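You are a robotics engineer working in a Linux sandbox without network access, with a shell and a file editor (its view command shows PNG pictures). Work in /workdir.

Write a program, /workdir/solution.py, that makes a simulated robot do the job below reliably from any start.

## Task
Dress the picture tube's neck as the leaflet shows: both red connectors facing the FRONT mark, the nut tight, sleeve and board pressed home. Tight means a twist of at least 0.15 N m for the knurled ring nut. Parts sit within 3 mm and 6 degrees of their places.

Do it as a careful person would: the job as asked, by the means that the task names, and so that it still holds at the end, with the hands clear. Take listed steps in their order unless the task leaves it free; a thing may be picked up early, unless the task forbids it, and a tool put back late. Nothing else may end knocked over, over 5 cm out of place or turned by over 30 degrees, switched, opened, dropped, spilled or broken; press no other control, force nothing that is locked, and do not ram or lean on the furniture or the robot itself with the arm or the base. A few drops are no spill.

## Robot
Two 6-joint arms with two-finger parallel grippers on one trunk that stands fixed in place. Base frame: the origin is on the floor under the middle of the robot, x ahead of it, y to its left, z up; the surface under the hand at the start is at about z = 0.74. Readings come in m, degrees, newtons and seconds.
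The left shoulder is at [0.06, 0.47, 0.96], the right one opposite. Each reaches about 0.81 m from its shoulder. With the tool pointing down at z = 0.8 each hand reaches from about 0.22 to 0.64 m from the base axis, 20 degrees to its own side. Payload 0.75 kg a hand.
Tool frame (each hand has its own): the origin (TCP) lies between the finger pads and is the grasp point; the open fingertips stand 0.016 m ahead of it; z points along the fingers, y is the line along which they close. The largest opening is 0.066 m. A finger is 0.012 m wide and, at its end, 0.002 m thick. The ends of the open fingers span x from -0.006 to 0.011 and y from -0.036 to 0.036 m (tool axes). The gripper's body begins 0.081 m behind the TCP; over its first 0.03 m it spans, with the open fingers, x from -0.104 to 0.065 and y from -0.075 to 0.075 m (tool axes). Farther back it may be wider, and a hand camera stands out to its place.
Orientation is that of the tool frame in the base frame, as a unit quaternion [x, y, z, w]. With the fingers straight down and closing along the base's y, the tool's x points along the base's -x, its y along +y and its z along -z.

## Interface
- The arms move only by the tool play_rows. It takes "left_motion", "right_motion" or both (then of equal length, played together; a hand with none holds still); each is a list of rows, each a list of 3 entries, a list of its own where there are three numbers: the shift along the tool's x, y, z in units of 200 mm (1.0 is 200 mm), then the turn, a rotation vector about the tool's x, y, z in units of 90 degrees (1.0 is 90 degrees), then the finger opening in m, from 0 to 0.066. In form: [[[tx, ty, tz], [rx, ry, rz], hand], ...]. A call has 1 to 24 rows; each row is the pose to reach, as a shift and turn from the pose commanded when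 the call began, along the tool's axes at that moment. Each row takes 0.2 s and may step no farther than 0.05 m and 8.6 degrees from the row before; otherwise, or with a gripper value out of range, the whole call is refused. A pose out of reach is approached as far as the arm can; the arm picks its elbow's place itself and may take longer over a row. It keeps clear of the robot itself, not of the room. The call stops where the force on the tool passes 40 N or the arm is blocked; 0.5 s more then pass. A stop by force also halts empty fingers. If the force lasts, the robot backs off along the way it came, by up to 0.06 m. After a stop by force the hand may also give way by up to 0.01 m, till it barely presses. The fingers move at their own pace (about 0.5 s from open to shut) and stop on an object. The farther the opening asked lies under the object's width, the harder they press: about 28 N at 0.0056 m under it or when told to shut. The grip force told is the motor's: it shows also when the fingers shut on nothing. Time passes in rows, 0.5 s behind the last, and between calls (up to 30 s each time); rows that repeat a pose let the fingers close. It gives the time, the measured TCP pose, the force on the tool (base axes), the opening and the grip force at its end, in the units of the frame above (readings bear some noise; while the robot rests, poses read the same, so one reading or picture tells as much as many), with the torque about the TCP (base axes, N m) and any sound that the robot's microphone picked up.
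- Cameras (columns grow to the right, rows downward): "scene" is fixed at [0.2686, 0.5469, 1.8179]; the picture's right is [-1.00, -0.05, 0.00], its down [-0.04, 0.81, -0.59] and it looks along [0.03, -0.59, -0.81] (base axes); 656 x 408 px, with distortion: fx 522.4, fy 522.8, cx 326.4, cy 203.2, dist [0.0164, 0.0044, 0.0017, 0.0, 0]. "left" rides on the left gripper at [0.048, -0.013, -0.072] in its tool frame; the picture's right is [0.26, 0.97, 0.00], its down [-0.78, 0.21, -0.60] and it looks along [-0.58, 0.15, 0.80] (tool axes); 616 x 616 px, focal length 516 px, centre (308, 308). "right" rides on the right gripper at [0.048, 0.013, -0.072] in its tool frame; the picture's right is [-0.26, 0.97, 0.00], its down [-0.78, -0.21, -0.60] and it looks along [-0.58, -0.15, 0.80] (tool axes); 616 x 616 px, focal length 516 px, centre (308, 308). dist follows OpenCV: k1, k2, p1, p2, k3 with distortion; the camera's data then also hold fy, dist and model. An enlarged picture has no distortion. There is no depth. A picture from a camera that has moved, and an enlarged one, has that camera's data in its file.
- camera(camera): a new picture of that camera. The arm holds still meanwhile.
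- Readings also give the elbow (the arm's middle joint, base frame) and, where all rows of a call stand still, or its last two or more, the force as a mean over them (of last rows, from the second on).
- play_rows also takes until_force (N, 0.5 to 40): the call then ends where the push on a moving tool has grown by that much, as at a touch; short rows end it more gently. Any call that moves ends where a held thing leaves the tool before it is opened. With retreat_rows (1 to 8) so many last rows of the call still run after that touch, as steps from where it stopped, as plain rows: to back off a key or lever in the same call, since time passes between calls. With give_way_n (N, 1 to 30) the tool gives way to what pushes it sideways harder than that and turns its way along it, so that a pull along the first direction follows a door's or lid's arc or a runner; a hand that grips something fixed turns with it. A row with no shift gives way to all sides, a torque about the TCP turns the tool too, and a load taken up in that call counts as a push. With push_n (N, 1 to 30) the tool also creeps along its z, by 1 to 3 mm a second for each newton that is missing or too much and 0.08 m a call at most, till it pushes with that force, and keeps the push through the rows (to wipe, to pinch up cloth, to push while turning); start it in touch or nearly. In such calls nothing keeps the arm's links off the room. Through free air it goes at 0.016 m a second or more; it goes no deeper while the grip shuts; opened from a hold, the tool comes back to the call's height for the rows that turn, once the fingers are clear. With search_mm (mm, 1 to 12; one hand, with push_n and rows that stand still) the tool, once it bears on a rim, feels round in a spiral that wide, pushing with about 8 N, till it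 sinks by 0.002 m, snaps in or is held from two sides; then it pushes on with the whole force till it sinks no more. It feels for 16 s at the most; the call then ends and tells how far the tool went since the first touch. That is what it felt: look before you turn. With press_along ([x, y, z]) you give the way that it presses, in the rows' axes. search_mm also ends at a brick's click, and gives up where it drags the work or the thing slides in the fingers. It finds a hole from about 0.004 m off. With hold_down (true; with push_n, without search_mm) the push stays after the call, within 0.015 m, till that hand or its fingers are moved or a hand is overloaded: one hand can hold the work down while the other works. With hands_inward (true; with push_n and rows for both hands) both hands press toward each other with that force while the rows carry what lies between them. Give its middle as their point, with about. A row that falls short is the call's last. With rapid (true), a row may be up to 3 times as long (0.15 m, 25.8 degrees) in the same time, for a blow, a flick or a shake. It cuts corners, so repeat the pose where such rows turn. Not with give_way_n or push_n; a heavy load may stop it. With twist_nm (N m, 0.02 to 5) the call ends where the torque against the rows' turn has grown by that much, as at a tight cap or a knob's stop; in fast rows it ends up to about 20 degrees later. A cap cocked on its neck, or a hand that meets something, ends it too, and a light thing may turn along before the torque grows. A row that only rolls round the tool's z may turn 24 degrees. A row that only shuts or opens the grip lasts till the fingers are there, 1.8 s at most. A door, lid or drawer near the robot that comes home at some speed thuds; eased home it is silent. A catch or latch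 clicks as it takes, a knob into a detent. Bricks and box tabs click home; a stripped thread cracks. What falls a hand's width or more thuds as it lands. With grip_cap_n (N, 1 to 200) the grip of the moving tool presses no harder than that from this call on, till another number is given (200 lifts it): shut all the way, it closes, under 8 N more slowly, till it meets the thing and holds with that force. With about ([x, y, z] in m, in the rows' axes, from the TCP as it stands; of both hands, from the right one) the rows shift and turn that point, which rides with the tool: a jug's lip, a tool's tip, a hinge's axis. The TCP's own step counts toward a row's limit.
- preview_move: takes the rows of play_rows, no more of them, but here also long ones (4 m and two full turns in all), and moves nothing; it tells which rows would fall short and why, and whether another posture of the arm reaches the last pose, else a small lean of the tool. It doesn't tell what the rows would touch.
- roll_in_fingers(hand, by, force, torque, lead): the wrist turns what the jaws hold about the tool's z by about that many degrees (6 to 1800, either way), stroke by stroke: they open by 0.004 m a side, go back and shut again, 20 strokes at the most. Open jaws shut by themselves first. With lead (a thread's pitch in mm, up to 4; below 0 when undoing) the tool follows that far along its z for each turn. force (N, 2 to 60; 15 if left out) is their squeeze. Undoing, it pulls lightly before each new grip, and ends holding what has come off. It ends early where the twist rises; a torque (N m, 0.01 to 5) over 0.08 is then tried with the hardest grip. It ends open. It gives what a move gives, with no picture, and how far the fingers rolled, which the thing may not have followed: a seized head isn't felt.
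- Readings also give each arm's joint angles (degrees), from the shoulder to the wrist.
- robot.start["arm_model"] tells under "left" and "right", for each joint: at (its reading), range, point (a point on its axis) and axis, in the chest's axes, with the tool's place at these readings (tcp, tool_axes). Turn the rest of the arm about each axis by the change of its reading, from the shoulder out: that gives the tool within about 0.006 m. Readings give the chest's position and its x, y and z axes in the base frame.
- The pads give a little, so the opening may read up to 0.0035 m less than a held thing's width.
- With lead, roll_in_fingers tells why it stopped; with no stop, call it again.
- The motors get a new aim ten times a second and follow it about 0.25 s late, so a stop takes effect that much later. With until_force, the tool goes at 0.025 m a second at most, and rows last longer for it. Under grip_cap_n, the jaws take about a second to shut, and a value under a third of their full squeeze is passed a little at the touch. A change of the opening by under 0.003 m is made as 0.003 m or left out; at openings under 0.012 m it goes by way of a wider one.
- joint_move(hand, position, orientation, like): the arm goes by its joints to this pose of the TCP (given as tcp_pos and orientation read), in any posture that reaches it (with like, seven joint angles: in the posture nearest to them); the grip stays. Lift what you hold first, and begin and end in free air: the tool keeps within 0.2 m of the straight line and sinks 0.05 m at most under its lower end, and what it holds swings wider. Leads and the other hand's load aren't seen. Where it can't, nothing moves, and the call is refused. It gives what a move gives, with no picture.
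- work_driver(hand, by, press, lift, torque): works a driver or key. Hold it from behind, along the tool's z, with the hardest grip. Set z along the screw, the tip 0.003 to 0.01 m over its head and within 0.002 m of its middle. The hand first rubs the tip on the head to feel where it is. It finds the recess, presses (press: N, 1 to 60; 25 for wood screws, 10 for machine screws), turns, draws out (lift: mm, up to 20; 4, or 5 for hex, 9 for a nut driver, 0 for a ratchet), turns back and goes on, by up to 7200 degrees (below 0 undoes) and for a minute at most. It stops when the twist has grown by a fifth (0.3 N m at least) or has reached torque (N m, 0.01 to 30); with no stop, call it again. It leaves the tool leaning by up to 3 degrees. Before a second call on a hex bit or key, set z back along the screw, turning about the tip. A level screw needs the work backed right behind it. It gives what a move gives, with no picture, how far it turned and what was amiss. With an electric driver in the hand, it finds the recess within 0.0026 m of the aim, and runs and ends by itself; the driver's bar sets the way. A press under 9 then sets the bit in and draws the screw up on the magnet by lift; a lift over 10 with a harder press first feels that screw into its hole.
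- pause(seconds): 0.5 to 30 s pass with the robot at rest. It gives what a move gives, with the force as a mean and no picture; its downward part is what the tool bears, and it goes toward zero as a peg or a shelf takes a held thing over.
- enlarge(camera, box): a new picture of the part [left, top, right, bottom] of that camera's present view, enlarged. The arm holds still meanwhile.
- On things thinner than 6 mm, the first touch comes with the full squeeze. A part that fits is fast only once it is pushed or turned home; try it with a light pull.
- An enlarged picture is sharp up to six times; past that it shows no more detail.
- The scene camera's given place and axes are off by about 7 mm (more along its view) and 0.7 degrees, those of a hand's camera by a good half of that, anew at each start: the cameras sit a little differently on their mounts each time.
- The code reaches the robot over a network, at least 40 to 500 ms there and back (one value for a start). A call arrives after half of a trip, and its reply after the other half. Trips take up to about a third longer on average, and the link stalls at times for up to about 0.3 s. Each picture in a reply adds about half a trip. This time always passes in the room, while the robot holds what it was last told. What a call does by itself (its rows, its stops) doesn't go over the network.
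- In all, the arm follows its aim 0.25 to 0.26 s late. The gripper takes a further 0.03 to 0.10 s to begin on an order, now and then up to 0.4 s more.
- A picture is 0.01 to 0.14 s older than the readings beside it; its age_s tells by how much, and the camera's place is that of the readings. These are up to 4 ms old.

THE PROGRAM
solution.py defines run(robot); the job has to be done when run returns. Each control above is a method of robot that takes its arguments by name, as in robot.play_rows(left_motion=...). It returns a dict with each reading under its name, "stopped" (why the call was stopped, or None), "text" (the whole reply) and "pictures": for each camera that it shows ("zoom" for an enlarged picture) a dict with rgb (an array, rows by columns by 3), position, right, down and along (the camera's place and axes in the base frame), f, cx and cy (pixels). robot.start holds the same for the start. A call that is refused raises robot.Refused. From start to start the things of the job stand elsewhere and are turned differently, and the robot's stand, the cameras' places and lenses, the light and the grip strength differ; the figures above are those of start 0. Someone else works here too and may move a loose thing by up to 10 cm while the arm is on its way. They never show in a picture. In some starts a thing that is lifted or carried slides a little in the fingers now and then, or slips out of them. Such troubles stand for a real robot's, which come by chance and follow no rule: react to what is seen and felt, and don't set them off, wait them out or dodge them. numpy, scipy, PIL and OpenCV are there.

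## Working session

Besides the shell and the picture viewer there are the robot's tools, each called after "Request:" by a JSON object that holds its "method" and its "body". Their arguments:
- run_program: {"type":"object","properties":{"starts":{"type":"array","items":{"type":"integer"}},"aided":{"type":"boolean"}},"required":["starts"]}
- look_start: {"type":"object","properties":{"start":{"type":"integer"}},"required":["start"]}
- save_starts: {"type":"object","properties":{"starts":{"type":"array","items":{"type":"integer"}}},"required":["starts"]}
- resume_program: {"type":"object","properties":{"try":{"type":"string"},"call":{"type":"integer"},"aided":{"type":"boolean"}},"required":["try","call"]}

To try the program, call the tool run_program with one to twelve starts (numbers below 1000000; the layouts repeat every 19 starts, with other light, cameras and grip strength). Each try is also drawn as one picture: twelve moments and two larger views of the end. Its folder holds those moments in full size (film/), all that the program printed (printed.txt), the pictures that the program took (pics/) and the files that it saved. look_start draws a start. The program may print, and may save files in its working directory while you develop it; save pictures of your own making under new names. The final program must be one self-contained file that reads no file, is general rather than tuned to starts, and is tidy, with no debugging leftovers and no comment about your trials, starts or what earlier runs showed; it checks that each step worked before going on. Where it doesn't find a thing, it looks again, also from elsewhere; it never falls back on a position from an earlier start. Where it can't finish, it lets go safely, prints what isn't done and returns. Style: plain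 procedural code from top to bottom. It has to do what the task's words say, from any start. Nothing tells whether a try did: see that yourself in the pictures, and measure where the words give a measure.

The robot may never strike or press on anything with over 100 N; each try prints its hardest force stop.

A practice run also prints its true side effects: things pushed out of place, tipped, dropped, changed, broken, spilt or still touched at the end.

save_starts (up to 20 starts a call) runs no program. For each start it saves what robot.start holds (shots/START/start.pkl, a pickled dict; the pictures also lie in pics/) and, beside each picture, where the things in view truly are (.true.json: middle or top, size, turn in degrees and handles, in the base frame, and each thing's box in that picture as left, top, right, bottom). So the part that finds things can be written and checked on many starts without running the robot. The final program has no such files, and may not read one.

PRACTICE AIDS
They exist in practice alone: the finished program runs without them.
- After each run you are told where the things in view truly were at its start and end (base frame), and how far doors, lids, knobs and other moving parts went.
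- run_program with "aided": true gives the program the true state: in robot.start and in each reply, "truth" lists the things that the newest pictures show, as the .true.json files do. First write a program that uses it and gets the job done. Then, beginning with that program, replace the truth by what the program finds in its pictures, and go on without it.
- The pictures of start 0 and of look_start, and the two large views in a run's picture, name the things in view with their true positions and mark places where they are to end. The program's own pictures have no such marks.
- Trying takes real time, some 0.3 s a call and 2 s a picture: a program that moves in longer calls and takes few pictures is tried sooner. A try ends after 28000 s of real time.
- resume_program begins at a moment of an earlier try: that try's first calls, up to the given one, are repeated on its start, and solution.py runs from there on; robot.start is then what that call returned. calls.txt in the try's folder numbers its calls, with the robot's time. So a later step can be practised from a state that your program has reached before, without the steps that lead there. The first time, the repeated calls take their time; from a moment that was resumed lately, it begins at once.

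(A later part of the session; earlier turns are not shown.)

```bash
cd /workdir; ls; ls dev; wc -l src/*; cat dev/build.py; cat dev/x7.py
```

```text
dev
last.sh
log.sh
pics
runs
shots
solution.py
src
start0
L.py
__pycache__
build.py
callof.sh
ck_board.pkl
ck_nut.pkl
clean_v6.py
common.py
core0.py
data.py
e1.py
e2.py
ev.py
exp.py
explib.py
held.pkl
kin.py
m1.py
m2.py
m3.py
m4.py
m5.py
m6.py
m7.py
meas.py
mot0.py
neck.pkl
rows0.pkl
rows1.pkl
sab.py
sfm.py
src_v1
src_v2
src_v3
src_v4
src_v5
src_v6
src_v7
sub.py
sum.py
t1.py
t10.py
t2.py
t3.py
t4.py
t5.py
t6.py
t7.py
t8.py
t9.py
u1.py
u10.py
u11.py
u12.py
u2.py
u3.py
u4.py
u5.py
u6.py
u7.py
u8.py
u9.py
v1.py
v2.py
v3.py
v4.py
v5.py
v6.py
w19.pkl
w20.pkl
w21.pkl
w22.pkl
w23.pkl
w24.pkl
w26.pkl
w27.pkl
w28.pkl
w29.pkl
w30.pkl
w31.pkl
w32.pkl
w33.pkl
w34.pkl
w35.pkl
w36.pkl
x1.py
x2.py
x3.py
x4.py
x5.py
x6.py
x7.py
x8.py
y1.py
y2.py
z1.py
z10.py
z11.py
z12.py
z13.py
z14.py
z15.py
z16.py
z17.py
z2.py
z3.py
z4.py
z5.py
z6.py
z7.py
z8.py
z9.py
  151 src/a_kin.py
  159 src/b_move.py
  102 src/c_cal.py
  282 src/d_see.py
  212 src/e_plan.py
  195 src/f_find.py
  266 src/g_do.py
  278 src/h_job.py
 1645 total
import glob,re,sys
text=''.join(open(f).read() for f in sorted(glob.glob('/workdir/src/[a-y]_*.py')))
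if sys.argv[1:2]==['dev']:
    helpers=open('/workdir/dev/L.py').read().split("exec(compile(open(_f).read(),_f,'exec'))\n")[1]
    text="import pickle,sys,time\nsys.path.insert(0,'/workdir/dev')\n"+text.replace('def run(robot)','def job(robot)')+helpers.replace('try: run(robot)','try: job(robot)')+'\nrun=dev_run\n'+''.join(open(f).read() for f in sys.argv[2:])
else:
    text=''.join(l for l in text.splitlines(True) if not re.match(r'\s*(say|show|state)\(',l) and not l.rstrip().endswith('# dev'))
compile(text,'solution.py','exec'); open('/workdir/solution.py','w').write(text); print(len(text.splitlines()),'lines')
def job(robot):
    restore(robot,'/workdir/runs/049_start1','down_yoke')
    for name in ('board','sleeve','yoke'):
        try: find_again(name,SURVEY)
        except (LookupError,RuntimeError) as e: print('Looking again',e); trouble(name,e); withdraw()
        told(name); print(name,WORLD['loose'].get(name))
```

```bash
cd /workdir; cat src/h_job.py
```

```text
# ---------------------------------------------------------------- work at the neck

PRESSED = ("sleeve", "board")
TIGHT = 0.42


def height_of(arm):
    """The held part's height against the top of the cap."""
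    return placed(where(arm), arm["load"])[0][2] - WORLD["tube"][0][2]


def off_front(R):
    return wrap(yaw_of(R) - yaw_of(WORLD["tube"][1]))


def swivel(arm, angle, sink=0.0):
    """Turn the tool about the neck's axis."""
    (p, R), cap = where(arm), WORLD["tube"][0]
    glide(arm, (cap + rz(angle) @ (p - cap) - sink * UP, rz(angle) @ R))


def feed(arm, name, axes, aside):
    """Bring the held part down the neck's axis, steering at each step, till it is well past the edge that it must go over.
    From there on the neck guides it."""
    axis, forces, (edge, past) = WORLD["tube"][0] + aside, [], PARTS[name]["entry"]
    for _ in range(40):
        (p, R), height = placed(where(arm), arm["load"]), height_of(arm)
        if height > edge + 0.001 or not forces:
            forces.append(arm["force"][2])
        if height < past or arm["force"][2] > max(np.median(forces[-3:]), 0) + 5 or not gripping(arm, name):
            break
        axis, step = p if height < edge - 0.0035 else axis, np.clip((height - edge - 0.004) / 2, 0.002, 0.008)
        glide(arm, tool_for(arm, np.r_[(p + 0.7 * (axis - p))[:2], p[2] - step], turn(0.7 * turn_of(axes @ R.T)) @ R))
        say("   feed", ((placed(where(arm), arm["load"])[0] - WORLD["tube"][0]) * 1000).round(1), arm["force"].round(0))
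    return height < past


def thread_on(leg, name):
    """Take the held part over the cap and down the neck. Where an edge holds it up or tips it, lift it and aim a little aside."""
    arm, model, cap, aside = leg["arm"], PARTS[name], WORLD["tube"][0], np.zeros(3)
    axes = WORLD["tube"][1] if "front" in model else facing(arm, leg["heading"])
    goal = tool_for(arm, cap + 0.02 * UP, axes)
    move(arm, overhead(arm, *goal), goal)
    for attempt in range(12):
        inspect_held(arm, name)
        if max(stretch(arm, *tool_for(arm, cap + z * UP, axes)) for z in (0.012, model["seat"])) > REACH + 0.005:
            raise LookupError(f"the {name} has moved in the fingers so that the neck is out of reach")
        settle(arm, tool_for(arm, cap + aside + 0.012 * UP, axes), 0.0015, 3)
        through = feed(arm, name, axes, aside)
        inspect_held(arm, name)
        pose = placed(where(arm), arm["load"])
        if through and height_of(arm) < model["entry"][1] + 0.002 and not askew(pose):
            return
        say("HELD UP", name, round(height_of(arm) * 1000, 1), "tilt %.0f" % np.degrees(tilt_of(pose[1])))
        low_side = pose[1][:, 2] * (1, 1, 0)
        if norm(low_side) > 0.06:
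            aside = aside - 0.0007 * low_side / norm(low_side)
        elif attempt:
            aside = 0.0005 * np.sqrt(attempt + 1.5) * rz(2.4 * attempt)[:, 0]
        shift(arm, (0.025 - height_of(arm)) * UP)
    raise LookupError(f"the {name} does not go over the neck")


def on_neck(name, pictures, spin):
    """The part's pose on the neck, at its seat or caught higher up, and turned from FRONT by up to the spin."""
    model, (cap, axes) = PARTS[name], WORLD["tube"]
    guesses = [(cap + z * UP, axes) for z in np.arange(model["seat"], 0.003, 0.005)]
    guesses += [(cap + (model["entry"][0] - 0.005) * UP, turn(0.3 * rz(a)[:, 0]) @ axes) for a in np.arange(8) * np.pi / 4]
    pose, agree = best_fit(model, pictures, guesses, 0.003, 0.03, spin)
    show(model, pictures[0], pose, name)
    say("  on neck", name, ((pose[0] - cap - model["seat"] * UP) * 1000).round(1), np.degrees(turn_of(pose[1] @ axes.T)).round(1), "agree %.2f" % agree)
    if agree < 0.25 or norm((pose[0] - cap)[:2]) > 0.007:
        raise LookupError(f"the {name} is not to be seen on the neck")
    return pose


def look_at_neck(arm, name, height):
    """The pose of the part that the hand has just let go at this height against the cap."""
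    model, (p, R) = PARTS[name], where(arm)
    face = WORLD["tube"][0] + (height + model["face"]) * UP
    if tilt_of(R @ ry(np.pi)) > 0.15:
        shift(arm, (face - p) - R[:, 2] * (face - p)[2] / R[2, 2])
    return on_neck(name, [close_up(arm, face, model["radius"] + 0.014)], 0.45)


def bring_home(arm, name):
    """Set the held part straight once more just over its seat, lower it or press it home, and let go. Returns its pose."""
    seat = PARTS[name]["seat"]
    if height_of(arm) > seat + 0.012:
        shift(arm, (seat + 0.008 - height_of(arm)) * UP)
        inspect_held(arm, name)
    error = off_front(placed(where(arm), arm["load"])[1])
    if "front" in PARTS[name] and name not in PRESSED and abs(error) > np.radians(1):
        swivel(arm, -error)
    if name in PRESSED:
        lower(arm, height_of(arm) - seat + 0.008, 22, firm=33)
    elif "ring" in name:
        lower(arm, height_of(arm) - seat - 0.006, 4)
    else:
        lower(arm, height_of(arm) - seat + 0.006, 6 if name == "yoke" else 3)
    height = height_of(arm)
    say("bottom", name, round((height - seat) * 1000, 1), "snapped", WORLD["snapped"])
    let_go(arm, name)
    return look_at_neck(arm, name, height)


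def approach_neck(name, pose):
    """Bring an empty hand over the neck, in a posture that can take the part there and set it right."""
    withdraw()
    costs = mounting_costs(name) + turn_costs(name)
    if "front" in PARTS[name]:
        costs += by_turn([neck_costs(arm, name) for arm in ARMS.values()])[:, [round(yaw_of(pose[1]) / HEADINGS[1])]]
    leg = best_leg(name, costs[:, None], [None])
    if "front" not in PARTS[name]:
        leg["turn"] = leg["heading"] - yaw_of(pose[1])
    above = grip_pose(name, upright(WORLD["tube"][0] + 0.014 * UP, yaw_of(pose[1])), leg["turn"], leg["lean"])
    open_for(leg["arm"], name)
    move(leg["arm"], overhead(leg["arm"], *above), above, rest=3)
    return leg


def over_seat(name, pose):
    return pose[0][2] - WORLD["tube"][0][2] - PARTS[name]["seat"]


def sits_right(name, pose):
    if name in PRESSED:
        return WORLD["snapped"] and over_seat(name, pose) < 0.006
    if name == "nut":
        return over_seat(name, pose) < 0.007 and pose[1][2, 2] > np.cos(np.radians(4))
    return over_seat(name, pose) < 0.0025 and abs(off_front(pose[1])) < np.radians(3.5)


def make_sure(name, pose):
    """Take the part on the neck again for as long as it does not sit right."""
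    model = PARTS[name]
    for _ in range(5):
        if sits_right(name, pose):
            return
        if askew(pose):
            raise LookupError(f"the {name} hangs askew")
        say("AGAIN", name)
        leg = approach_neck(name, pose)
        arm, (p, R) = leg["arm"], grip_pose(name, (pose[0] + 0.0015 * UP, pose[1]), leg["turn"], leg["lean"])
        settle(arm, (p + 0.015 * UP, R), 0.0015, 3)
        close_on(arm, name, pose, (p, R))
        if height_of(arm) > model["entry"][1]:
            heave(arm, 0.7, 0.025 - height_of(arm))
            thread_on(leg, name)
        elif "front" in model and name not in PRESSED:
            heave(arm, 0.3, 0.006)
            inspect_held(arm, name)
        pose = bring_home(arm, name)
    raise RuntimeError(f"the {name} does not come to sit right")


def best_stroke():
    """The arm, and the lean, first heading and angle of the stroke, that suit best for turning the nut."""
    best = (-np.inf,)
    for arm in ARMS.values():
        costs = neck_costs(arm, "nut")
        for (i, heading), (j, lean), steps in itertools.product(enumerate(HEADINGS), enumerate(LEANS), range(4, 17)):
            worth = 2 * steps - costs[i - np.arange(steps + 1), j].max()
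            if worth > best[0]:
                best = worth, arm, lean, heading, steps * HEADINGS[1]
    if len(best) == 1:
        raise RuntimeError("no hand has room to turn the nut")
    return best[1:]


def tighten():
    """Screw the nut down stroke by stroke, with the fingertips clear of the rings, till the twist is well over what is asked."""
    withdraw()
    (arm, lean, heading, angle), seat = best_stroke(), PARTS["nut"]["seat"]
    p, R = grip_pose("nut", upright(WORLD["tube"][0] + (seat + 0.003 + 0.0025 * np.sin(lean)) * UP), heading, lean)
    say("stroke", np.degrees([lean, heading, angle]))
    twist = 0
    open_for(arm, "nut")
    move(arm, overhead(arm, p + 0.06 * UP, R), (p + 0.06 * UP, R))
    for _ in range(int(np.radians(2400) / angle)):
        move(arm, (p + 0.022 * UP, R))
        settle(arm, (p + 0.012 * UP, R), 0.0015, 3)
        settle(arm, (p, R), 0.002, 3)
        set_grip(arm, 0.031)
        if not gripping(arm, "nut"):
            raise LookupError("the nut is not between the fingers")
        turned = 0
        out = []  # dev
        while turned < angle and twist < TIGHT and where(arm)[0][2] > p[2] - 0.002:
            step = np.radians(15 if twist < 0.12 else 4)
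            swivel(arm, -step, 0.0001)
            turned, twist = turned + step, arm["torque"][2]
            out.append(twist)  # dev
        state(arm, "stroke %s" % np.round(out, 2))
        let_go(arm, "nut")
        if twist >= TIGHT:
            break
    if twist < TIGHT or over_seat("nut", look_at_neck(arm, "nut", seat)) > 0.0025:
        raise RuntimeError("the nut does not come down tight")


def withdraw():
    """Put back what is held, and bring both hands up and away."""
    for arm in ARMS.values():
        holds = arm["load"] is not None and gripping(arm, arm["part"])
        if where(arm)[0][2] < WORLD["table"] + TRAVEL - 0.02 or arm["load"]:
            if not holds:
                set_grip(arm, max(arm["opening"], PARTS[arm["part"]]["width"] + 0.008))
            heave(arm, 0.3, 0.03)
            move(arm, *way_out(arm, *where(arm)))
        if holds:
            set_down(arm, arm["part"], *WORLD["put_back"])
        arm["load"] = None
        park(arm)


def find_again(name, poses):
    """Look for the part standing on the table, else on the neck, else lying on the mat, where it is stood up.
    Returns its pose; one that hangs askew on the neck counts as loose."""
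    model = PARTS[name]
    withdraw()
    WORLD["loose"] = {part: pose for part, pose in WORLD["loose"].items() if part in ORDER and part != name}
    find_parts(survey(poses), [part for part in ORDER if part not in WORLD["done"] + [name]])
    fallen = find_stray(name, WORLD["pictures"])
    if name in WORLD["loose"]:
        return WORLD["loose"][name]
    try:
        pose = on_neck(name, close_views(WORLD["tube"][0] + (model["seat"] / 2 + model["face"]) * UP, model["radius"] + 0.03), np.pi)
    except LookupError:
        if not fallen:
            raise
        stand_up(*fallen)
        return WORLD["loose"][name]
    if askew(pose):
        enter(name, pose)
    return pose


def dress(name):
    """Mount one part. After a surprise, look for it again and go on from where it is."""
    WORLD["snapped"] = False
    for attempt in range(8):
        try:
            if attempt or name not in WORLD["loose"]:
                pose = find_again(name, SURVEY if attempt % 2 else OTHER_SURVEY)
            if name in WORLD["loose"]:
                leg = fetch(name)
                thread_on(leg, name)
                pose = bring_home(leg["arm"], name)
            make_sure(name, pose)
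            if name == "nut":
                tighten()
            return withdraw()
        except LookupError as surprise:
            print(f"Looking again: {surprise}.")
            trouble(name, surprise)  # dev
    raise RuntimeError(f"the {name} could not be mounted")


def run(robot):
    begin(robot)
    try:
        take_stock()
        mounted("stock")  # dev
        for name in ORDER:
            dress(name)
            WORLD["done"].append(name)
            mounted(name)  # dev
        print("The neck is dressed.")
    except (RuntimeError, LookupError, robot.Refused) as reason:
        print(f"Stopped, because {reason}. Not done: {', '.join(part for part in ORDER if part not in WORLD['done'])}.")
    try:
        if "table" in WORLD:
            withdraw()
    except (LookupError, robot.Refused) as reason:
        print(f"The hands could not be parked: {reason}.")
```

```bash
cd /workdir; cat src/g_do.py
```

```text
# ---------------------------------------------------------------- fine moves, taking a part and setting it down
# A LookupError says that something is not where it was thought to be; the step then starts over with a new look.

def glide(arm, goal, step=0.005):
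    """Go from where the tool truly is to the goal, taking up each joint's slack as it turns round.
    The elbow is never aimed straight: once past that, it would not bend again."""
    here, aim, slack, poses = where(arm), inverse(arm, *arm["aim"]), arm["slack"], []
    path = [here] + [(p, within_reach(arm, p, R, REACH + 0.006)) for p, R in line(arm, here, goal, step)]
    joints = [inverse(arm, p - arm["error"][12:], R) for p, R in path]
    for change in wrap(np.diff(joints, axis=0)):
        taken = np.clip(slack + 6 * change, -play_of(arm), play_of(arm))
        aim, slack = aim + change + taken - slack, taken
        aim[2] = max(aim[2], 0.18)
        poses.append(forward(arm, aim)[:2])
    return play(arm, poses + poses[-1:])["stopped"]


def shift(arm, vector, step=0.005):
    p, R = where(arm)
    return glide(arm, (p + vector, R), step)


def settle(arm, goal, within, tries):
    """Glide again and again until the tool stands at the goal."""
    for _ in range(tries):
        if glide(arm, goal) or norm(arm["force"]) > 20:
            raise LookupError(f"the {arm['name']} hand has met something")
        p, R = where(arm)
        miss = goal[0] - p
        say("   settle", (miss * 1000).round(1), np.degrees(turn_of(goal[1] @ R.T)).round(1), arm["force"])
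        if norm(miss[:2]) < within and abs(miss[2]) < 1.5 * within and norm(turn_of(goal[1] @ R.T)) < 0.015:
            break


def heave(arm, extra, height=0.035):
    """Lift straight up. The shoulder gets a head start, or the other joints would drag the load first."""
    joints = inverse(arm, *arm["aim"])
    joints[1] -= arm["slack"][1] + (1 + extra) * play_of(arm)[1]
    play(arm, [forward(arm, joints)[:2]])
    shift(arm, height * UP, 0.012)


def lower(arm, depth, push, firm=None):
    """Go down by the depth at most, or till the tool pushes that many newtons harder; then ease off.
    With firm, it goes on up to that push as long as no snap has been heard. Returns whether it met something."""
    floor, base, met = where(arm)[0][2] - depth, None, False
    for _ in range(int(depth / 0.003 + (firm or push) / 2) + 4):
        left = where(arm)[0][2] - floor
        if met or left < 0.0007:
            break
        if base is None or arm["force"][2] < base + 2:
            lead, slack = where(arm)[0] - as_true(arm, *arm["aim"])[0], arm["slack"]
        stopped = shift(arm, -np.clip(left, 0.002, 0.003) * UP)
        state(arm, "lower")
        base = min(arm["force"][2], 3) if base is None else base
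        met = bool(stopped) or arm["force"][2] > base + (firm if firm and not WORLD["snapped"] else push)
    reached, (p, R) = where(arm)[0], as_true(arm, *arm["aim"])
    if met or base is not None and reached[2] - p[2] > lead[2] + 0.002:
        play(arm, [as_read(arm, reached - lead, R)] * 2)
        arm["slack"] = slack
    return met


def set_grip(arm, opening):
    arm["grip"] = float(np.clip(opening, 0, WIDE_OPEN))
    play(arm, [arm["aim"]] * 3)


def open_for(arm, name):
    arm["part"], arm["grip"] = name, PARTS[name]["width"] + PARTS[name]["room"]


def gripping(arm, name):
    return arm["opening"] > arm["grip"] + 0.003 and abs(arm["opening"] - PARTS[name]["width"]) < 0.008


def inspect(arm, name, pose, span):
    """Find a loose part near the pose."""
    model = PARTS[name]
    picture = close_up(arm, pose[0] + model["face"] * pose[1][:, 2], model["radius"] + span + 0.006)
    if "lies" in model:
        found, agree = fallen_pose(model, [picture], pose, 0.006, 0)
    else:
        guesses = around(search(model, [picture], pose, span, 0.0007)[0], 0.006, 0.012) + [pose]
        found, agree = best_fit(model, [picture], guesses, 0.002, 0.03 if askew(pose) else 0.001)
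    show(model, picture, found, name)
    say("  inspect", name, ((found[0] - pose[0]) * 1000).round(1), np.degrees(turn_of(found[1] @ pose[1].T))[2].round(1), "agree %.2f" % agree)
    if agree < 0.28:
        raise LookupError(f"the {name} is not where it was")
    return found


def inspect_held(arm, name, standing=False):
    """Measure anew the part's pose in the tool frame."""
    model, held = PARTS[name], arm["load"]
    if not gripping(arm, name):
        raise LookupError(f"the {name} is not in the fingers")
    picture = close_up(arm, placed(where(arm), held)[0] + model["face"] * UP, model["radius"] + 0.012)
    found, sure = pose_in_fingers(model, picture, placed(picture["tool"], held), standing)
    if sure > 0.25:
        arm["load"] = relative(picture["tool"], found)
    show(model, picture, found, name)
    say("  held", name, (arm["load"][0] * 1000).round(1), "moved", ((arm["load"][0] - held[0]) * 1000).round(1), np.degrees(turn_of(arm["load"][1] @ held[1].T)).round(1), "sure %.2f open %.1f" % (sure, arm["opening"] * 1000))


def tool_for(arm, p, R):
    """The tool's pose that puts the held part at this pose."""
    R = R @ arm["load"][1].T
    return p - R @ arm["load"][0], R


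def facing(arm, heading):
    """The held part's axes when it is upright and the hand has this heading."""
    return rz(heading - yaw_of(arm["load"][1].T @ ry(np.pi)))


def close_on(arm, name, pose, grip):
    """Go down to the grip and shut. For a ring that lies on the table the fingertips feel their way down."""
    if "ring" in name and floor_under(name, pose) < WORLD["table"] + 0.012:
        settle(arm, (grip[0] + 0.005 * UP, grip[1]), 0.001, 4)
        lower(arm, where(arm)[0][2] - grip[0][2] + 0.003, 3)
    else:
        settle(arm, grip, 0.001, 4)
    arm["load"] = relative(where(arm), pose)
    set_grip(arm, PARTS[name]["width"] - 0.012)
    inspect_held(arm, name, standing=not askew(pose))


def pick(name, leg):
    """Take the part and lift it. Returns False if a closer look shows that this grip will not do."""
    arm = leg["arm"]

    def grip():
        return grip_pose(name, WORLD["loose"][name], leg["turn"], leg["lean"])

    arm["grip"] = WIDE_OPEN
    move(arm, overhead(arm, *where(arm)), *way_in(arm, *grip())[:2], rest=3)
    WORLD["loose"][name] = inspect(arm, name, WORLD["loose"][name], 0.018)
    if np.isinf(grip_cost(arm, name, WORLD["loose"][name], leg["turn"], leg["lean"], obstacles(name))):
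        move(arm, overhead(arm, *where(arm)))
        return False
    open_for(arm, name)
    WORLD["misses"].append(grip())
    settle(arm, way_in(arm, *grip())[2], 0.0015, 3)
    pose = WORLD["loose"][name] = inspect(arm, name, WORLD["loose"][name], 0.004)
    WORLD["put_back"] = (leg["spot"], pointing(leg["heading"], leg["lean"])) if askew(pose) else (pose[0], grip()[1])
    close_on(arm, name, pose, grip())
    WORLD["misses"].pop()
    way = way_out(arm, *where(arm))
    heave(arm, 1.6 if "yoke" in name else 0.7)
    del WORLD["loose"][name]
    inspect_held(arm, name)
    move(arm, *(way if way[0][0][2] > arm["aim"][0][2] else way[1:]))
    return True


def let_go(arm, name):
    set_grip(arm, max(arm["opening"], PARTS[name]["width"]) + 0.012)
    arm["load"] = None
    heave(arm, 0.3, 0.03)


def set_down(arm, name, spot, R):
    """Put the held part on the spot, with R as the tool's axes. If it leans in the fingers, it rights itself when let go."""
    def over(height):
        pose = placed((np.zeros(3), R), arm["load"])
        return spot + height * UP - np.r_[pose[0][:2], floor_under(name, pose)], R

    move(arm, *way_out(arm, *over(0))[::-1])
    inspect_held(arm, name)
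    settle(arm, over(0.008), 0.002, 3)
    lower(arm, 0.016, 4)
    p, axes = placed(where(arm), arm["load"])
    WORLD["loose"][name] = upright(np.r_[p[:2], spot[2]], yaw_of(axes))
    let_go(arm, name)
    move(arm, *way_out(arm, *where(arm)))


def offer(giver, held):
    """Hold a part out between the arms with its top toward the other hand, so that both hands lean alike. Returns its pose."""
    half = (np.pi - tilt_of(held[1])) / 2
    place, axes = np.array([0.36, 0, 1.26 - 0.2 * np.cos(half)]), turn([-giver["side"] * half, 0, 0])
    tools = [placed((place, axes @ rz(a)), relative(held, upright(np.zeros(3)))) for a in HEADINGS]
    park(giver)
    swing(giver, min(tools, key=lambda tool: strain(giver, *tool) - 60 * giver["side"] * tool[1][1, 2]))
    return placed(where(giver), held)


def receive(taker, giver, name, pose, landing):
    """Grip the offered part by its top, well apart from the other hand. landing: the cost of setting it down, by lean.
    Returns the index of the lean."""
    model, views = PARTS[name], []

    def grip(i, j):
        return placed(pose, grip_pose(name, upright(np.zeros(3)), HEADINGS[i], LEANS[j]))

    def cost(i, j):
        crowding = 500 * max(0, grip(i, j)[1][:, 2] @ where(giver)[1][:, 2] + 0.25)
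        return max(strain(taker, *backed(grip(i, j), d)) for d in (0, 0.09)) + turn_costs(name)[i, 0] + landing[j] + crowding

    taker["grip"] = WIDE_OPEN
    for distance in (0.085, 0.06):
        chosen = min(np.ndindex(len(HEADINGS), len(LEANS)), key=lambda choice: cost(*choice))
        say("receive", chosen, "cost %.0f" % cost(*chosen), np.degrees(inverse(taker, *grip(*chosen))).round(), np.degrees(inverse(giver, *where(giver))).round())
        if np.isinf(cost(*chosen)):
            raise RuntimeError(f"the {name} cannot be handed over")
        swing(taker, backed(grip(*chosen), distance))
        views.append(close_up(taker, pose[0] + model["face"] * pose[1][:, 2], model["radius"] + 0.025))
        was = pose  # dev
        pose = best_fit(model, views, around(spun(model, views, pose), 0.005), 0.003, 0.03)[0]
        show(model, views[-1], pose, name)
        say("  offered", ((pose[0] - was[0]) @ was[1] * 1000).round(1), np.degrees(turn_of(was[1].T @ pose[1])).round(1))
    open_for(taker, name)
    settle(taker, (grip(*chosen)[0] + 0.022 * pose[1][:, 2], grip(*chosen)[1]), 0.0015, 3)
    pose = inspect(taker, name, pose, 0.004)
    settle(taker, grip(*chosen), 0.001, 4)
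    held = relative(where(taker), pose)
    set_grip(taker, model["width"] - 0.012)
    if not gripping(taker, name):
        raise LookupError(f"the {name} is not between the other hand's fingers")
    giver["load"], taker["load"] = None, (held[0] * (1, 0, 1), held[1])
    return chosen[1]


def stand_up(form, pose):
    """Take a fallen part, rather leaning away from its top, pass it to the other hand and set it down upright."""
    name, things, WORLD["loose"][form] = PARTS[form]["part"], obstacles(form), pose
    costs = np.array([table_costs(arm, form, pose, things) + turn_costs(form) for arm in ARMS.values()])
    costs += 100 * np.maximum(0, -np.cos(HEADINGS)[:, None] * LEANS)
    leg = best_leg(form, costs[:, None, None], [None])
    say("stand up", form, leg["arm"]["name"], "lean %.0f turn %.0f cost %.0f" % (np.degrees(leg["lean"]), np.degrees(leg["turn"]), leg["cost"]))
    if not pick(form, leg):
        raise LookupError(f"the {form} needs another grip")
    giver, taker = sorted(ARMS.values(), key=lambda arm: arm is not leg["arm"])
    spots, risks = free_spots(name)
    if not spots:
        raise RuntimeError(f"there is no room to stand the {name} up")
    landing = np.array([table_costs(taker, name, upright(spot), things) + risk for spot, risk in zip(spots, risks)])
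    try:
        lean = receive(taker, giver, name, offer(giver, placed(giver["load"], PARTS[form]["lies"])), landing.min((0, 1)))
        spot, heading = np.unravel_index(landing[..., lean].argmin(), landing.shape[:2])
        WORLD["put_back"] = spots[spot], pointing(HEADINGS[heading], LEANS[lean])
    finally:
        for arm in sorted(ARMS.values(), key=lambda arm: arm["load"] is not None):
            set_grip(arm, arm["grip"] if arm["load"] else WIDE_OPEN)
            glide(arm, backed(where(arm), 0.05), 0.01)
            park(arm, swing)
    inspect_held(taker, name)
    set_down(taker, name, *WORLD["put_back"])


def fetch(name):
    """Take the part, by way of the mat if need be, in a grip that can put it on the neck. Returns that leg."""
    for _ in range(6):
        leg = plan(name)
        say("leg", name, leg["arm"]["name"], "lean %.0f turn %.0f cost %.0f" % (np.degrees(leg["lean"]), np.degrees(leg["turn"]), leg["cost"]), leg["spot"])
        for arm in ARMS.values():
            if arm is not leg["arm"]:
                park(arm)
        if pick(name, leg):
            if leg["spot"] is None:
                return leg
            set_down(leg["arm"], name, leg["spot"], pointing(leg["heading"], leg["lean"]))
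    raise LookupError(f"no good grip on the {name} came about")
```

```bash
cd /workdir; cat src/a_kin.py src/b_move.py src/c_cal.py
```

```text
import itertools

import cv2
import numpy as np
from scipy.linalg import block_diag
from scipy.spatial.transform import Rotation

UP = np.array([0.0, 0.0, 1.0])
HANDS = ("right", "left")
WIDE_OPEN = 0.066
REACH = 0.597
MAT = np.float32([59, 90, 85])

ARMS = {}
WORLD = {}


# ---------------------------------------------------------------- geometry and the arm's kinematics

def turn(vector):
    return Rotation.from_rotvec(vector).as_matrix()


def turn_of(matrix):
    return Rotation.from_matrix(matrix).as_rotvec()


def rz(angle):
    c, s = np.cos(angle), np.sin(angle)
    return np.array([[c, -s, 0], [s, c, 0], [0, 0, 1.0]])


def ry(angle):
    c, s = np.cos(angle), np.sin(angle)
    return np.array([[c, 0, s], [0, 1.0, 0], [-s, 0, c]])


def wrap(angle):
    return (angle + np.pi) % (2 * np.pi) - np.pi


def norm(vector):
    return np.linalg.norm(vector, axis=-1)


def yaw_of(R):
    return np.arctan2(R[1, 0], R[0, 0])


def relative(frame, pose):
    return (pose[0] - frame[0]) @ frame[1], frame[1].T @ pose[1]


def placed(frame, pose):
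    return frame[0] + frame[1] @ pose[0], frame[1] @ pose[1]


def backed(pose, distance):
    return pose[0] - distance * pose[1][:, 2], pose[1]


def around(pose, *radii):
    """The pose, and six others beside it at each of the radii."""
    return [pose] + [(pose[0] + pose[1] @ rz(a)[:, 0] * r, pose[1]) for r in radii for a in np.arange(6) * np.pi / 3]


def upright(p, yaw=0.0):
    return p, rz(yaw)


def tilt_of(R):
    return np.arccos(np.clip(R[2, 2], -1, 1))


def nearest_turn(matrix):
    u, _, v = np.linalg.svd(matrix)
    return u @ v


def pointing(heading, lean):
    """Tool axes with the fingers down, the camera facing the heading and the fingertips leaning that way."""
    return rz(heading) @ ry(np.pi - lean)


def make_arm(start, hand):
    model, picture = start["arm_model"][hand], start["pictures"][hand]
    points = np.array(model["point"])
    side = 1.0 if hand == "right" else -1.0
    gaze = np.array([[-0.2560 * side, -0.7755, -0.5771], [0.9667, -0.2055 * side, -0.1527 * side], [0, -0.5969, 0.8023]])
    return dict(name=hand, side=side, shoulder=points[1] + np.round(start["chest position"], 3),
                upper=norm(points[3] - points[1]), fore=norm(points[5] - points[3]), hand=norm(model["tcp"] - points[5]),
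                eye=np.array([0.0483, 0.01285 * side, -0.072]), gaze=nearest_turn(gaze), focal=picture["f"],
                size=picture["rgb"].shape[0], error=np.zeros(15), drift=np.zeros(3), slack=np.zeros(6), grip=WIDE_OPEN,
                gains=np.ones(3), knows_neck=False, part=ORDER[0], load=None)


def forward(arm, q):
    """TCP, tool axes, and each joint's axis and pivot."""
    waist = rz(q[0])
    upper = waist @ ry(q[1])
    fore = upper @ ry(q[2])
    rolled = fore @ rz(q[3])
    tool = rolled @ ry(q[4]) @ rz(q[5])
    elbow = arm["shoulder"] + arm["upper"] * upper[:, 2]
    wrist = elbow + arm["fore"] * fore[:, 2]
    axes = np.array([UP, waist[:, 1], waist[:, 1], fore[:, 2], rolled[:, 1], tool[:, 2]])
    pivots = np.array([arm["shoulder"], arm["shoulder"], elbow, wrist, wrist, wrist])
    return wrist + arm["hand"] * tool[:, 2], tool, axes, pivots


def inverse(arm, p, R):
    w = p - arm["hand"] * R[:, 2] - arm["shoulder"]
    a, b = arm["upper"], arm["fore"]
    waist = np.arctan2(w[1], w[0])
    elbow = np.arccos(min(1.0, (w @ w - a * a - b * b) / (2 * a * b)))
    shoulder = np.arctan2(np.hypot(w[0], w[1]), w[2]) - np.arctan2(b * np.sin(elbow), a + b * np.cos(elbow))
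    M = (rz(waist) @ ry(shoulder + elbow)).T @ R
    return np.array([waist, shoulder, elbow, np.arctan2(M[1, 2], M[0, 2]),
                     np.arccos(np.clip(M[2, 2], -1, 1)), np.arctan2(M[2, 1], -M[2, 0])])


def as_true(arm, p, R):
    """Where the tool is when it reads (p, R). arm["error"]: joint offsets, camera shift, camera turn, base shift."""
    p, R = forward(arm, inverse(arm, p, R) + arm["error"][:6])[:2]
    return p + arm["error"][12:], R


def as_read(arm, p, R):
    return forward(arm, inverse(arm, p - arm["error"][12:], R) - arm["error"][:6])[:2]


def camera_pose(arm, q):
    """The hand camera's place and axes at the read joint angles, and how they depend on arm["error"]."""
    error = arm["error"]
    p, R, axes, pivots = forward(arm, q + error[:6])
    eye = p + R @ (arm["eye"] + error[6:9])
    slope = np.zeros((6, 15))
    slope[:3, :6], slope[3:, :6] = np.cross(axes, eye - pivots).T, axes.T
    slope[:3, 6:9], slope[3:, 9:12], slope[:3, 12:] = R, R, np.eye(3)
    return eye + error[12:], R @ turn(error[9:12]) @ arm["gaze"], slope


def within_reach(arm, p, R, reach=REACH + 0.004):
    """R, leant as little as it takes for the wrist to reach."""
    for _ in range(80):
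        w = p - arm["hand"] * R[:, 2] - arm["shoulder"] - arm["error"][12:]
        if norm(w) <= reach:
            break
        axis = np.cross(R[:, 2], w)
        R = turn(axis / norm(axis) * 0.015) @ R
    return R


# ---------------------------------------------------------------- moving and taking pictures

def note(reply):
    for hand, arm in ARMS.items():
        if hand + "_tcp_pos" in reply:
            arm["read"] = np.array(reply[hand + "_tcp_pos"]), Rotation.from_quat(reply[hand + "_orientation"]).as_matrix()
            arm["opening"] = reply[hand + "_opening"]
            arm["force"], arm["torque"] = np.array(reply[hand + "_ft_force"]), np.array(reply[hand + "_torque"])
    WORLD["snapped"] |= "snap" in str(reply.get("heard"))
    say("HEARD", reply.get("heard"), reply.get("stopped"), reply.get("time")) if reply.get("heard") or reply.get("stopped") else None
    return reply


def where(arm):
    return as_true(arm, arm["read"][0] + arm["drift"], arm["read"][1])


def play_of(arm):
    """How far each joint's aim must lead before friction lets it follow. The shoulder's grows with its load."""
    p, R = arm["read"]
    return np.radians([0.08, 0.24 + norm((p - arm["hand"] * R[:, 2] - arm["shoulder"])[:2]), 0.17, 0.1, 0.15, 0.05])


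def play(arm, poses, **options):
    """Command the tool through poses (as read), in rows short enough to be accepted. A nearly straight elbow gets
    more rows, as its jerks would read as large forces."""
    path, (p, R) = [], arm["aim"]
    for goal_p, goal_R in poses:
        w, bends = turn_of(goal_R @ R.T), (inverse(arm, p, R)[2], inverse(arm, goal_p, goal_R)[2])
        n = int(np.ceil(max(1, norm(w) / 0.145, norm(goal_p - p) / 0.048, np.ptp(bends) / (0.15 * min(bends) + 0.01))))
        path += [(p + (goal_p - p) * k / n, turn(w * k / n) @ R) for k in range(1, n + 1)]
        p, R = goal_p, goal_R
    for first in range(0, len(path), 24):
        (p0, R0), part = arm["aim"], path[first:first + 24]
        rows = [[(R0.T @ (p - p0) / 0.2).tolist(), (turn_of(R0.T @ R) / (np.pi / 2)).tolist(), float(arm["grip"])]
                for p, R in part]
        reply = note(WORLD["robot"].play_rows(**{arm["name"] + "_motion": rows}, **options))
        joints = [inverse(arm, *pose) for pose in [arm["aim"]] + part]
        for change in wrap(np.diff(joints, axis=0)):
            arm["slack"] = np.clip(arm["slack"] + change, -play_of(arm), play_of(arm))
        arm["aim"] = arm["read"] if reply["stopped"] else part[-1]
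        if reply["stopped"]:
            break
    return reply


def line(arm, a, b, step):
    """Poses along the straight line from a to b, turning the way that keeps the wrist off its stop."""
    qa, qb = (inverse(arm, p, within_reach(arm, p, R)) for p, R in (a, b))
    yaw = (qb[0] - qa[0]) - (qb[5] - qa[5])
    w = turn_of(rz(-yaw) @ b[1] @ a[1].T)
    n = int(max(1, np.ceil(norm(b[0] - a[0]) / step), np.ceil((abs(yaw) + norm(w)) / 0.12)))
    return [(a[0] + (b[0] - a[0]) * k / n, rz(yaw * k / n) @ turn(w * k / n) @ a[1]) for k in range(1, n + 1)]


def follow(arm, poses, rest):
    stopped = play(arm, poses + poses[-1:] * rest)["stopped"]
    if stopped:
        raise LookupError(f"the {arm['name']} arm was stopped: {stopped}")


def move(arm, *goals, step=0.035, rest=1):
    """Go through the true poses in straight lines."""
    poses, last = [], as_true(arm, *arm["aim"])
    for goal in goals:
        poses += [as_read(arm, p, within_reach(arm, p, R)) for p, R in line(arm, last, goal, step)]
        last = goal
    follow(arm, poses, rest)


def swing(arm, goal):
    """Go to the true pose by turning each joint evenly."""
    first, last = inverse(arm, *arm["aim"]), inverse(arm, *as_read(arm, *goal))
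    follow(arm, [forward(arm, q)[:2] for q in np.linspace(first, last, 6 + int(norm(last - first) / 0.1))[1:]], 3)


def tinted(rgb, gains):
    return np.clip(rgb * gains + 0.5, 0, 255).astype(np.uint8)


def balance(pictures):
    """Scale each camera's colours so that the mat, which fills most of its pictures, looks as in white light."""
    for arm in ARMS.values():
        own = [picture for picture in pictures if picture["arm"] is arm]
        pixels = np.concatenate([picture["rgb"][::4, ::4].reshape(-1, 3) for picture in own])
        arm["gains"] = MAT / np.median(pixels[(pixels[:, 0] < 0.92 * pixels[:, 1]) & (pixels[:, 1] > 30)], 0)
        for picture in own:
            picture["rgb"] = tinted(picture["rgb"], arm["gains"])


def picture_of(arm, reply):
    picture = next(iter(reply["pictures"].values()))
    R = nearest_turn(np.stack([picture["right"], picture["down"], picture["along"]], 1)) @ arm["gaze"].T
    joints = inverse(arm, np.array(picture["position"]) - R @ arm["eye"], R)
    eye, axes, _ = camera_pose(arm, joints)
    arm["drift"] = forward(arm, joints)[0] - arm["read"][0]
    TRUTH[0] = reply.get("truth")  # dev
    return dict(arm=arm, joints=joints, eye=eye, axes=axes, rgb=tinted(picture["rgb"], arm["gains"]), f=picture["f"],
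                centre=np.array([picture["cx"], picture["cy"]]), tool=as_true(arm, *forward(arm, joints)[:2]))


def photograph(arm):
    return picture_of(arm, WORLD["robot"].camera(camera=arm["name"]))


def close_up(arm, point, radius):
    """An enlarged picture of what lies within the radius of the point."""
    eye, axes, _ = camera_pose(arm, inverse(arm, *arm["read"]))
    seen, middle = (point - eye) @ axes, arm["size"] // 2
    half = int(np.clip(radius / max(seen[2], 0.02) * arm["focal"], middle / 6 + 1, middle))
    u, v = (int(c) for c in np.clip(seen[:2] / max(seen[2], 0.02) * arm["focal"] + middle, half, 2 * middle - half))
    return picture_of(arm, WORLD["robot"].enlarge(camera=arm["name"], box=[u - half, v - half, u + half, v + half]))


def project(picture, points):
    seen = (points - picture["eye"]) @ picture["axes"]
    return seen[..., :2] / np.maximum(seen[..., 2:], 1e-3) * picture["f"] + picture["centre"]


def survey_pose(arm, x, inward, z, heading, lean):
    p = np.array([x, arm["shoulder"][1] + arm["side"] * inward, z])
    return p, pointing(np.radians(heading) * arm["side"], np.radians(lean))


def park(arm, by=move):
    pose = survey_pose(arm, 0.28, -0.02, 1.10, 0, 0)
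    if norm(as_true(arm, *arm["aim"])[0] - pose[0]) > 0.01:
        by(arm, pose)


SURVEY = np.array([(0.28, 0.00, 1.13, 15, -15), (0.28, 0.01, 1.15, 75, -15), (0.32, -0.08, 1.16, 85, -20), (0.45, 0.04, 1.16, 110, -20),
                   (0.40, 0.01, 1.15, 65, -10), (0.31, 0.18, 1.13, 80, -20), (0.27, 0.22, 1.06, 35, 20), (0.23, 0.19, 1.14, 10, -15),
                   (0.22, 0.35, 1.15, 10, -5), (0.27, 0.38, 1.06, -20, 15), (0.35, 0.21, 1.16, -55, -25)])
OTHER_SURVEY = SURVEY + (0.04, 0, -0.01, -30, 5)


def survey(poses):
    """Pictures of the table from both hands."""
    pictures = []
    for arm in ARMS.values():
        park(arm)
    for arm in ARMS.values():
        for pose in poses:
            move(arm, survey_pose(arm, *pose), rest=2)
            pictures.append(photograph(arm))
        park(arm)
    return pictures


def begin(robot):
    WORLD.clear()
    WORLD.update(robot=robot, snapped=False, done=[], loose={}, pegs={}, misses=[])
    for hand in HANDS:
        ARMS[hand] = make_arm(robot.start, hand)
    note(robot.start)
    for arm in ARMS.values():
        arm["aim"] = arm["read"]


# ---------------------------------------------------------------- calibrating both arms from their own pictures

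def landmarks(pictures):
    """Rows of (picture, landmark, u, v) for the marks that three or more pictures share."""
    sift, matcher, parent = cv2.SIFT_create(1500, contrastThreshold=0.015, enable_precise_upscale=True), cv2.BFMatcher(), {}

    def root(key):
        while parent.setdefault(key, key) != key:
            key = parent[key]
        return key

    for picture in pictures:
        if "spots" not in picture:
            spots, looks = sift.detectAndCompute(cv2.cvtColor(picture["rgb"], cv2.COLOR_RGB2GRAY), None)
            picture["spots"] = (np.array([s.pt for s in spots]).reshape(-1, 2) + 0.5 - picture["centre"]) / picture["f"]
            picture["looks"] = np.sqrt(looks / looks.sum(1, keepdims=True)) if len(spots) > 15 else None
            picture["matches"] = {}
    for (i, a), (j, b) in itertools.combinations(enumerate(pictures), 2):
        if j not in a["matches"]:
            a["matches"][j] = []
            if a["looks"] is None or b["looks"] is None:
                continue
            pairs = np.array([(m.queryIdx, m.trainIdx) for m, n in matcher.knnMatch(a["looks"], b["looks"], k=2)
                              if m.distance < 0.75 * n.distance], int).reshape(-1, 2)
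            pairs = pairs[norm(a["spots"][pairs[:, 0]] - b["spots"][pairs[:, 1]]) > 2 / a["f"]]
            if len(pairs) >= 14:
                agree = cv2.findEssentialMat(a["spots"][pairs[:, 0]], b["spots"][pairs[:, 1]], np.eye(3), cv2.RANSAC, 0.999, 1 / a["f"])[1]
                if agree is not None and agree.sum() >= 13:
                    a["matches"][j] = pairs[agree.ravel() > 0].tolist()
        for m, n in a["matches"][j]:
            parent[root((i, m))] = root((j, n))
    groups = {}
    for key in list(parent):
        groups.setdefault(root(key), []).append(key)
    shared = [g for g in groups.values() if len(g) >= 3 and len({i for i, _ in g}) == len(g)]
    return np.array([(i, k, *pictures[i]["spots"][m]) for k, g in enumerate(shared) for i, m in g]).reshape(-1, 4)


def summed(index, values, count):
    total = np.zeros((count,) + values.shape[1:])
    np.add.at(total, index, values)
    return total


def calibrate(pictures):
    """Bundle adjustment of each arm's errors. Returns the landmarks' places."""
    rows, n, focal = landmarks(pictures), len(pictures), pictures[0]["f"]
    if len(rows) < 150:
        raise RuntimeError("the cameras see too little to calibrate the arms")
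    spread = np.r_[np.radians([0.5, 0.5, 0.5, 4, 4, 4]), [0.004] * 3, np.radians([0.4] * 3), [0.004] * 3]
    prior = np.r_[spread, spread, np.tile([0.0002] * 3 + [np.radians(0.03)] * 3, n)] ** -2
    x = np.r_[ARMS[HANDS[0]]["error"], ARMS[HANDS[1]]["error"], np.zeros(6 * n)]

    def cameras():
        chain = np.c_[np.zeros((6 * n, 30)), np.eye(6 * n)]
        for k, hand in enumerate(HANDS):
            ARMS[hand]["error"] = x[15 * k:15 * k + 15].copy()
        for i, picture in enumerate(pictures):
            k, own = HANDS.index(picture["arm"]["name"]), x[30 + 6 * i:36 + 6 * i]
            eye, axes, chain[6 * i:6 * i + 6, 15 * k:15 * k + 15] = camera_pose(picture["arm"], picture["joints"])
            picture["eye"], picture["axes"] = eye + own[:3], turn(own[3:]) @ axes
        return np.array([p["eye"] for p in pictures]), np.array([p["axes"] for p in pictures]), chain

    eyes, axes, chain = cameras()
    for gate, scale in ((90, 15), (30, 5), (10, 2), (3, 0.6), (1.2, 0.3)):
        view, mark, uv = rows[:, 0].astype(int), rows[:, 1].astype(int), rows[:, 2:]
        rays = np.einsum("nij,nj->ni", axes[view], np.c_[uv, np.ones(len(uv))])
        across = np.eye(3) - np.einsum("ni,nj->nij", rays, rays) / norm(rays)[:, None, None] ** 2
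        A = summed(mark, across, mark[-1] + 1)
        points = np.linalg.solve(A + 1e-9 * np.eye(3), summed(mark, across @ eyes[view][..., None], len(A)))[..., 0]
        seen = np.einsum("ni,nij->nj", points[mark] - eyes[view], axes[view])
        good = (np.linalg.eigvalsh(A)[:, 0] > 0.01) & (np.abs(points[:, 2] - 0.85) < 0.25)
        good = good[mark] & (seen[:, 2] > 0.03) & (norm(seen[:, :2] / seen[:, 2:] - uv) * focal < gate)
        good &= np.bincount(mark, good)[mark] >= 3
        kept, mark = np.unique(mark[good], return_inverse=True)
        view, uv, points = view[good], uv[good], points[kept]
        if len(points) < 30:
            raise RuntimeError("the pictures do not agree well enough to calibrate the arms")
        for _ in range(6):
            d = points[mark] - eyes[view]
            seen = np.einsum("ni,nij->nj", d, axes[view])
            miss = (seen[:, :2] / seen[:, 2:] - uv) * focal
            weight = (scale ** 2 + norm(miss) ** 2) ** -0.5
            lens = np.concatenate([np.broadcast_to(np.eye(2), (len(d), 2, 2)), -(seen[:, :2] / seen[:, 2:])[..., None]], 2)
            by_point = lens @ axes[view].transpose(0, 2, 1) * (focal * weight / seen[:, 2])[:, None, None]
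            J = np.concatenate([-by_point, np.cross(by_point, d[:, None]), by_point, (miss * weight[:, None])[..., None]], 2)
            H = J.transpose(0, 2, 1) @ J
            of_view, of_point = summed(view, H, n), summed(mark, H, len(points))
            mixed = np.zeros((n, 6, len(points), 3))
            mixed[view, :, mark] = H[:, :6, 6:9]
            mixed = mixed.reshape(6 * n, len(points), 3)
            loose = np.linalg.inv(of_point[:, 6:9, 6:9] + 1e-3 * np.eye(3))
            spent = np.einsum("api,pij->apj", mixed, loose).reshape(6 * n, -1)
            reduced = block_diag(*of_view[:, :6, :6]) - spent @ mixed.reshape(6 * n, -1).T
            pull = of_view[:, :6, 9].ravel() - spent @ of_point[:, 6:9, 9].ravel()
            step = -np.linalg.solve(chain.T @ reduced @ chain + np.diag(prior), chain.T @ pull + prior * x)
            points -= np.einsum("pij,pj->pi", loose, of_point[:, 6:9, 9] + np.einsum("api,a->pi", mixed, chain @ step))
            x += step
            eyes, axes, chain = cameras()
    return points
```

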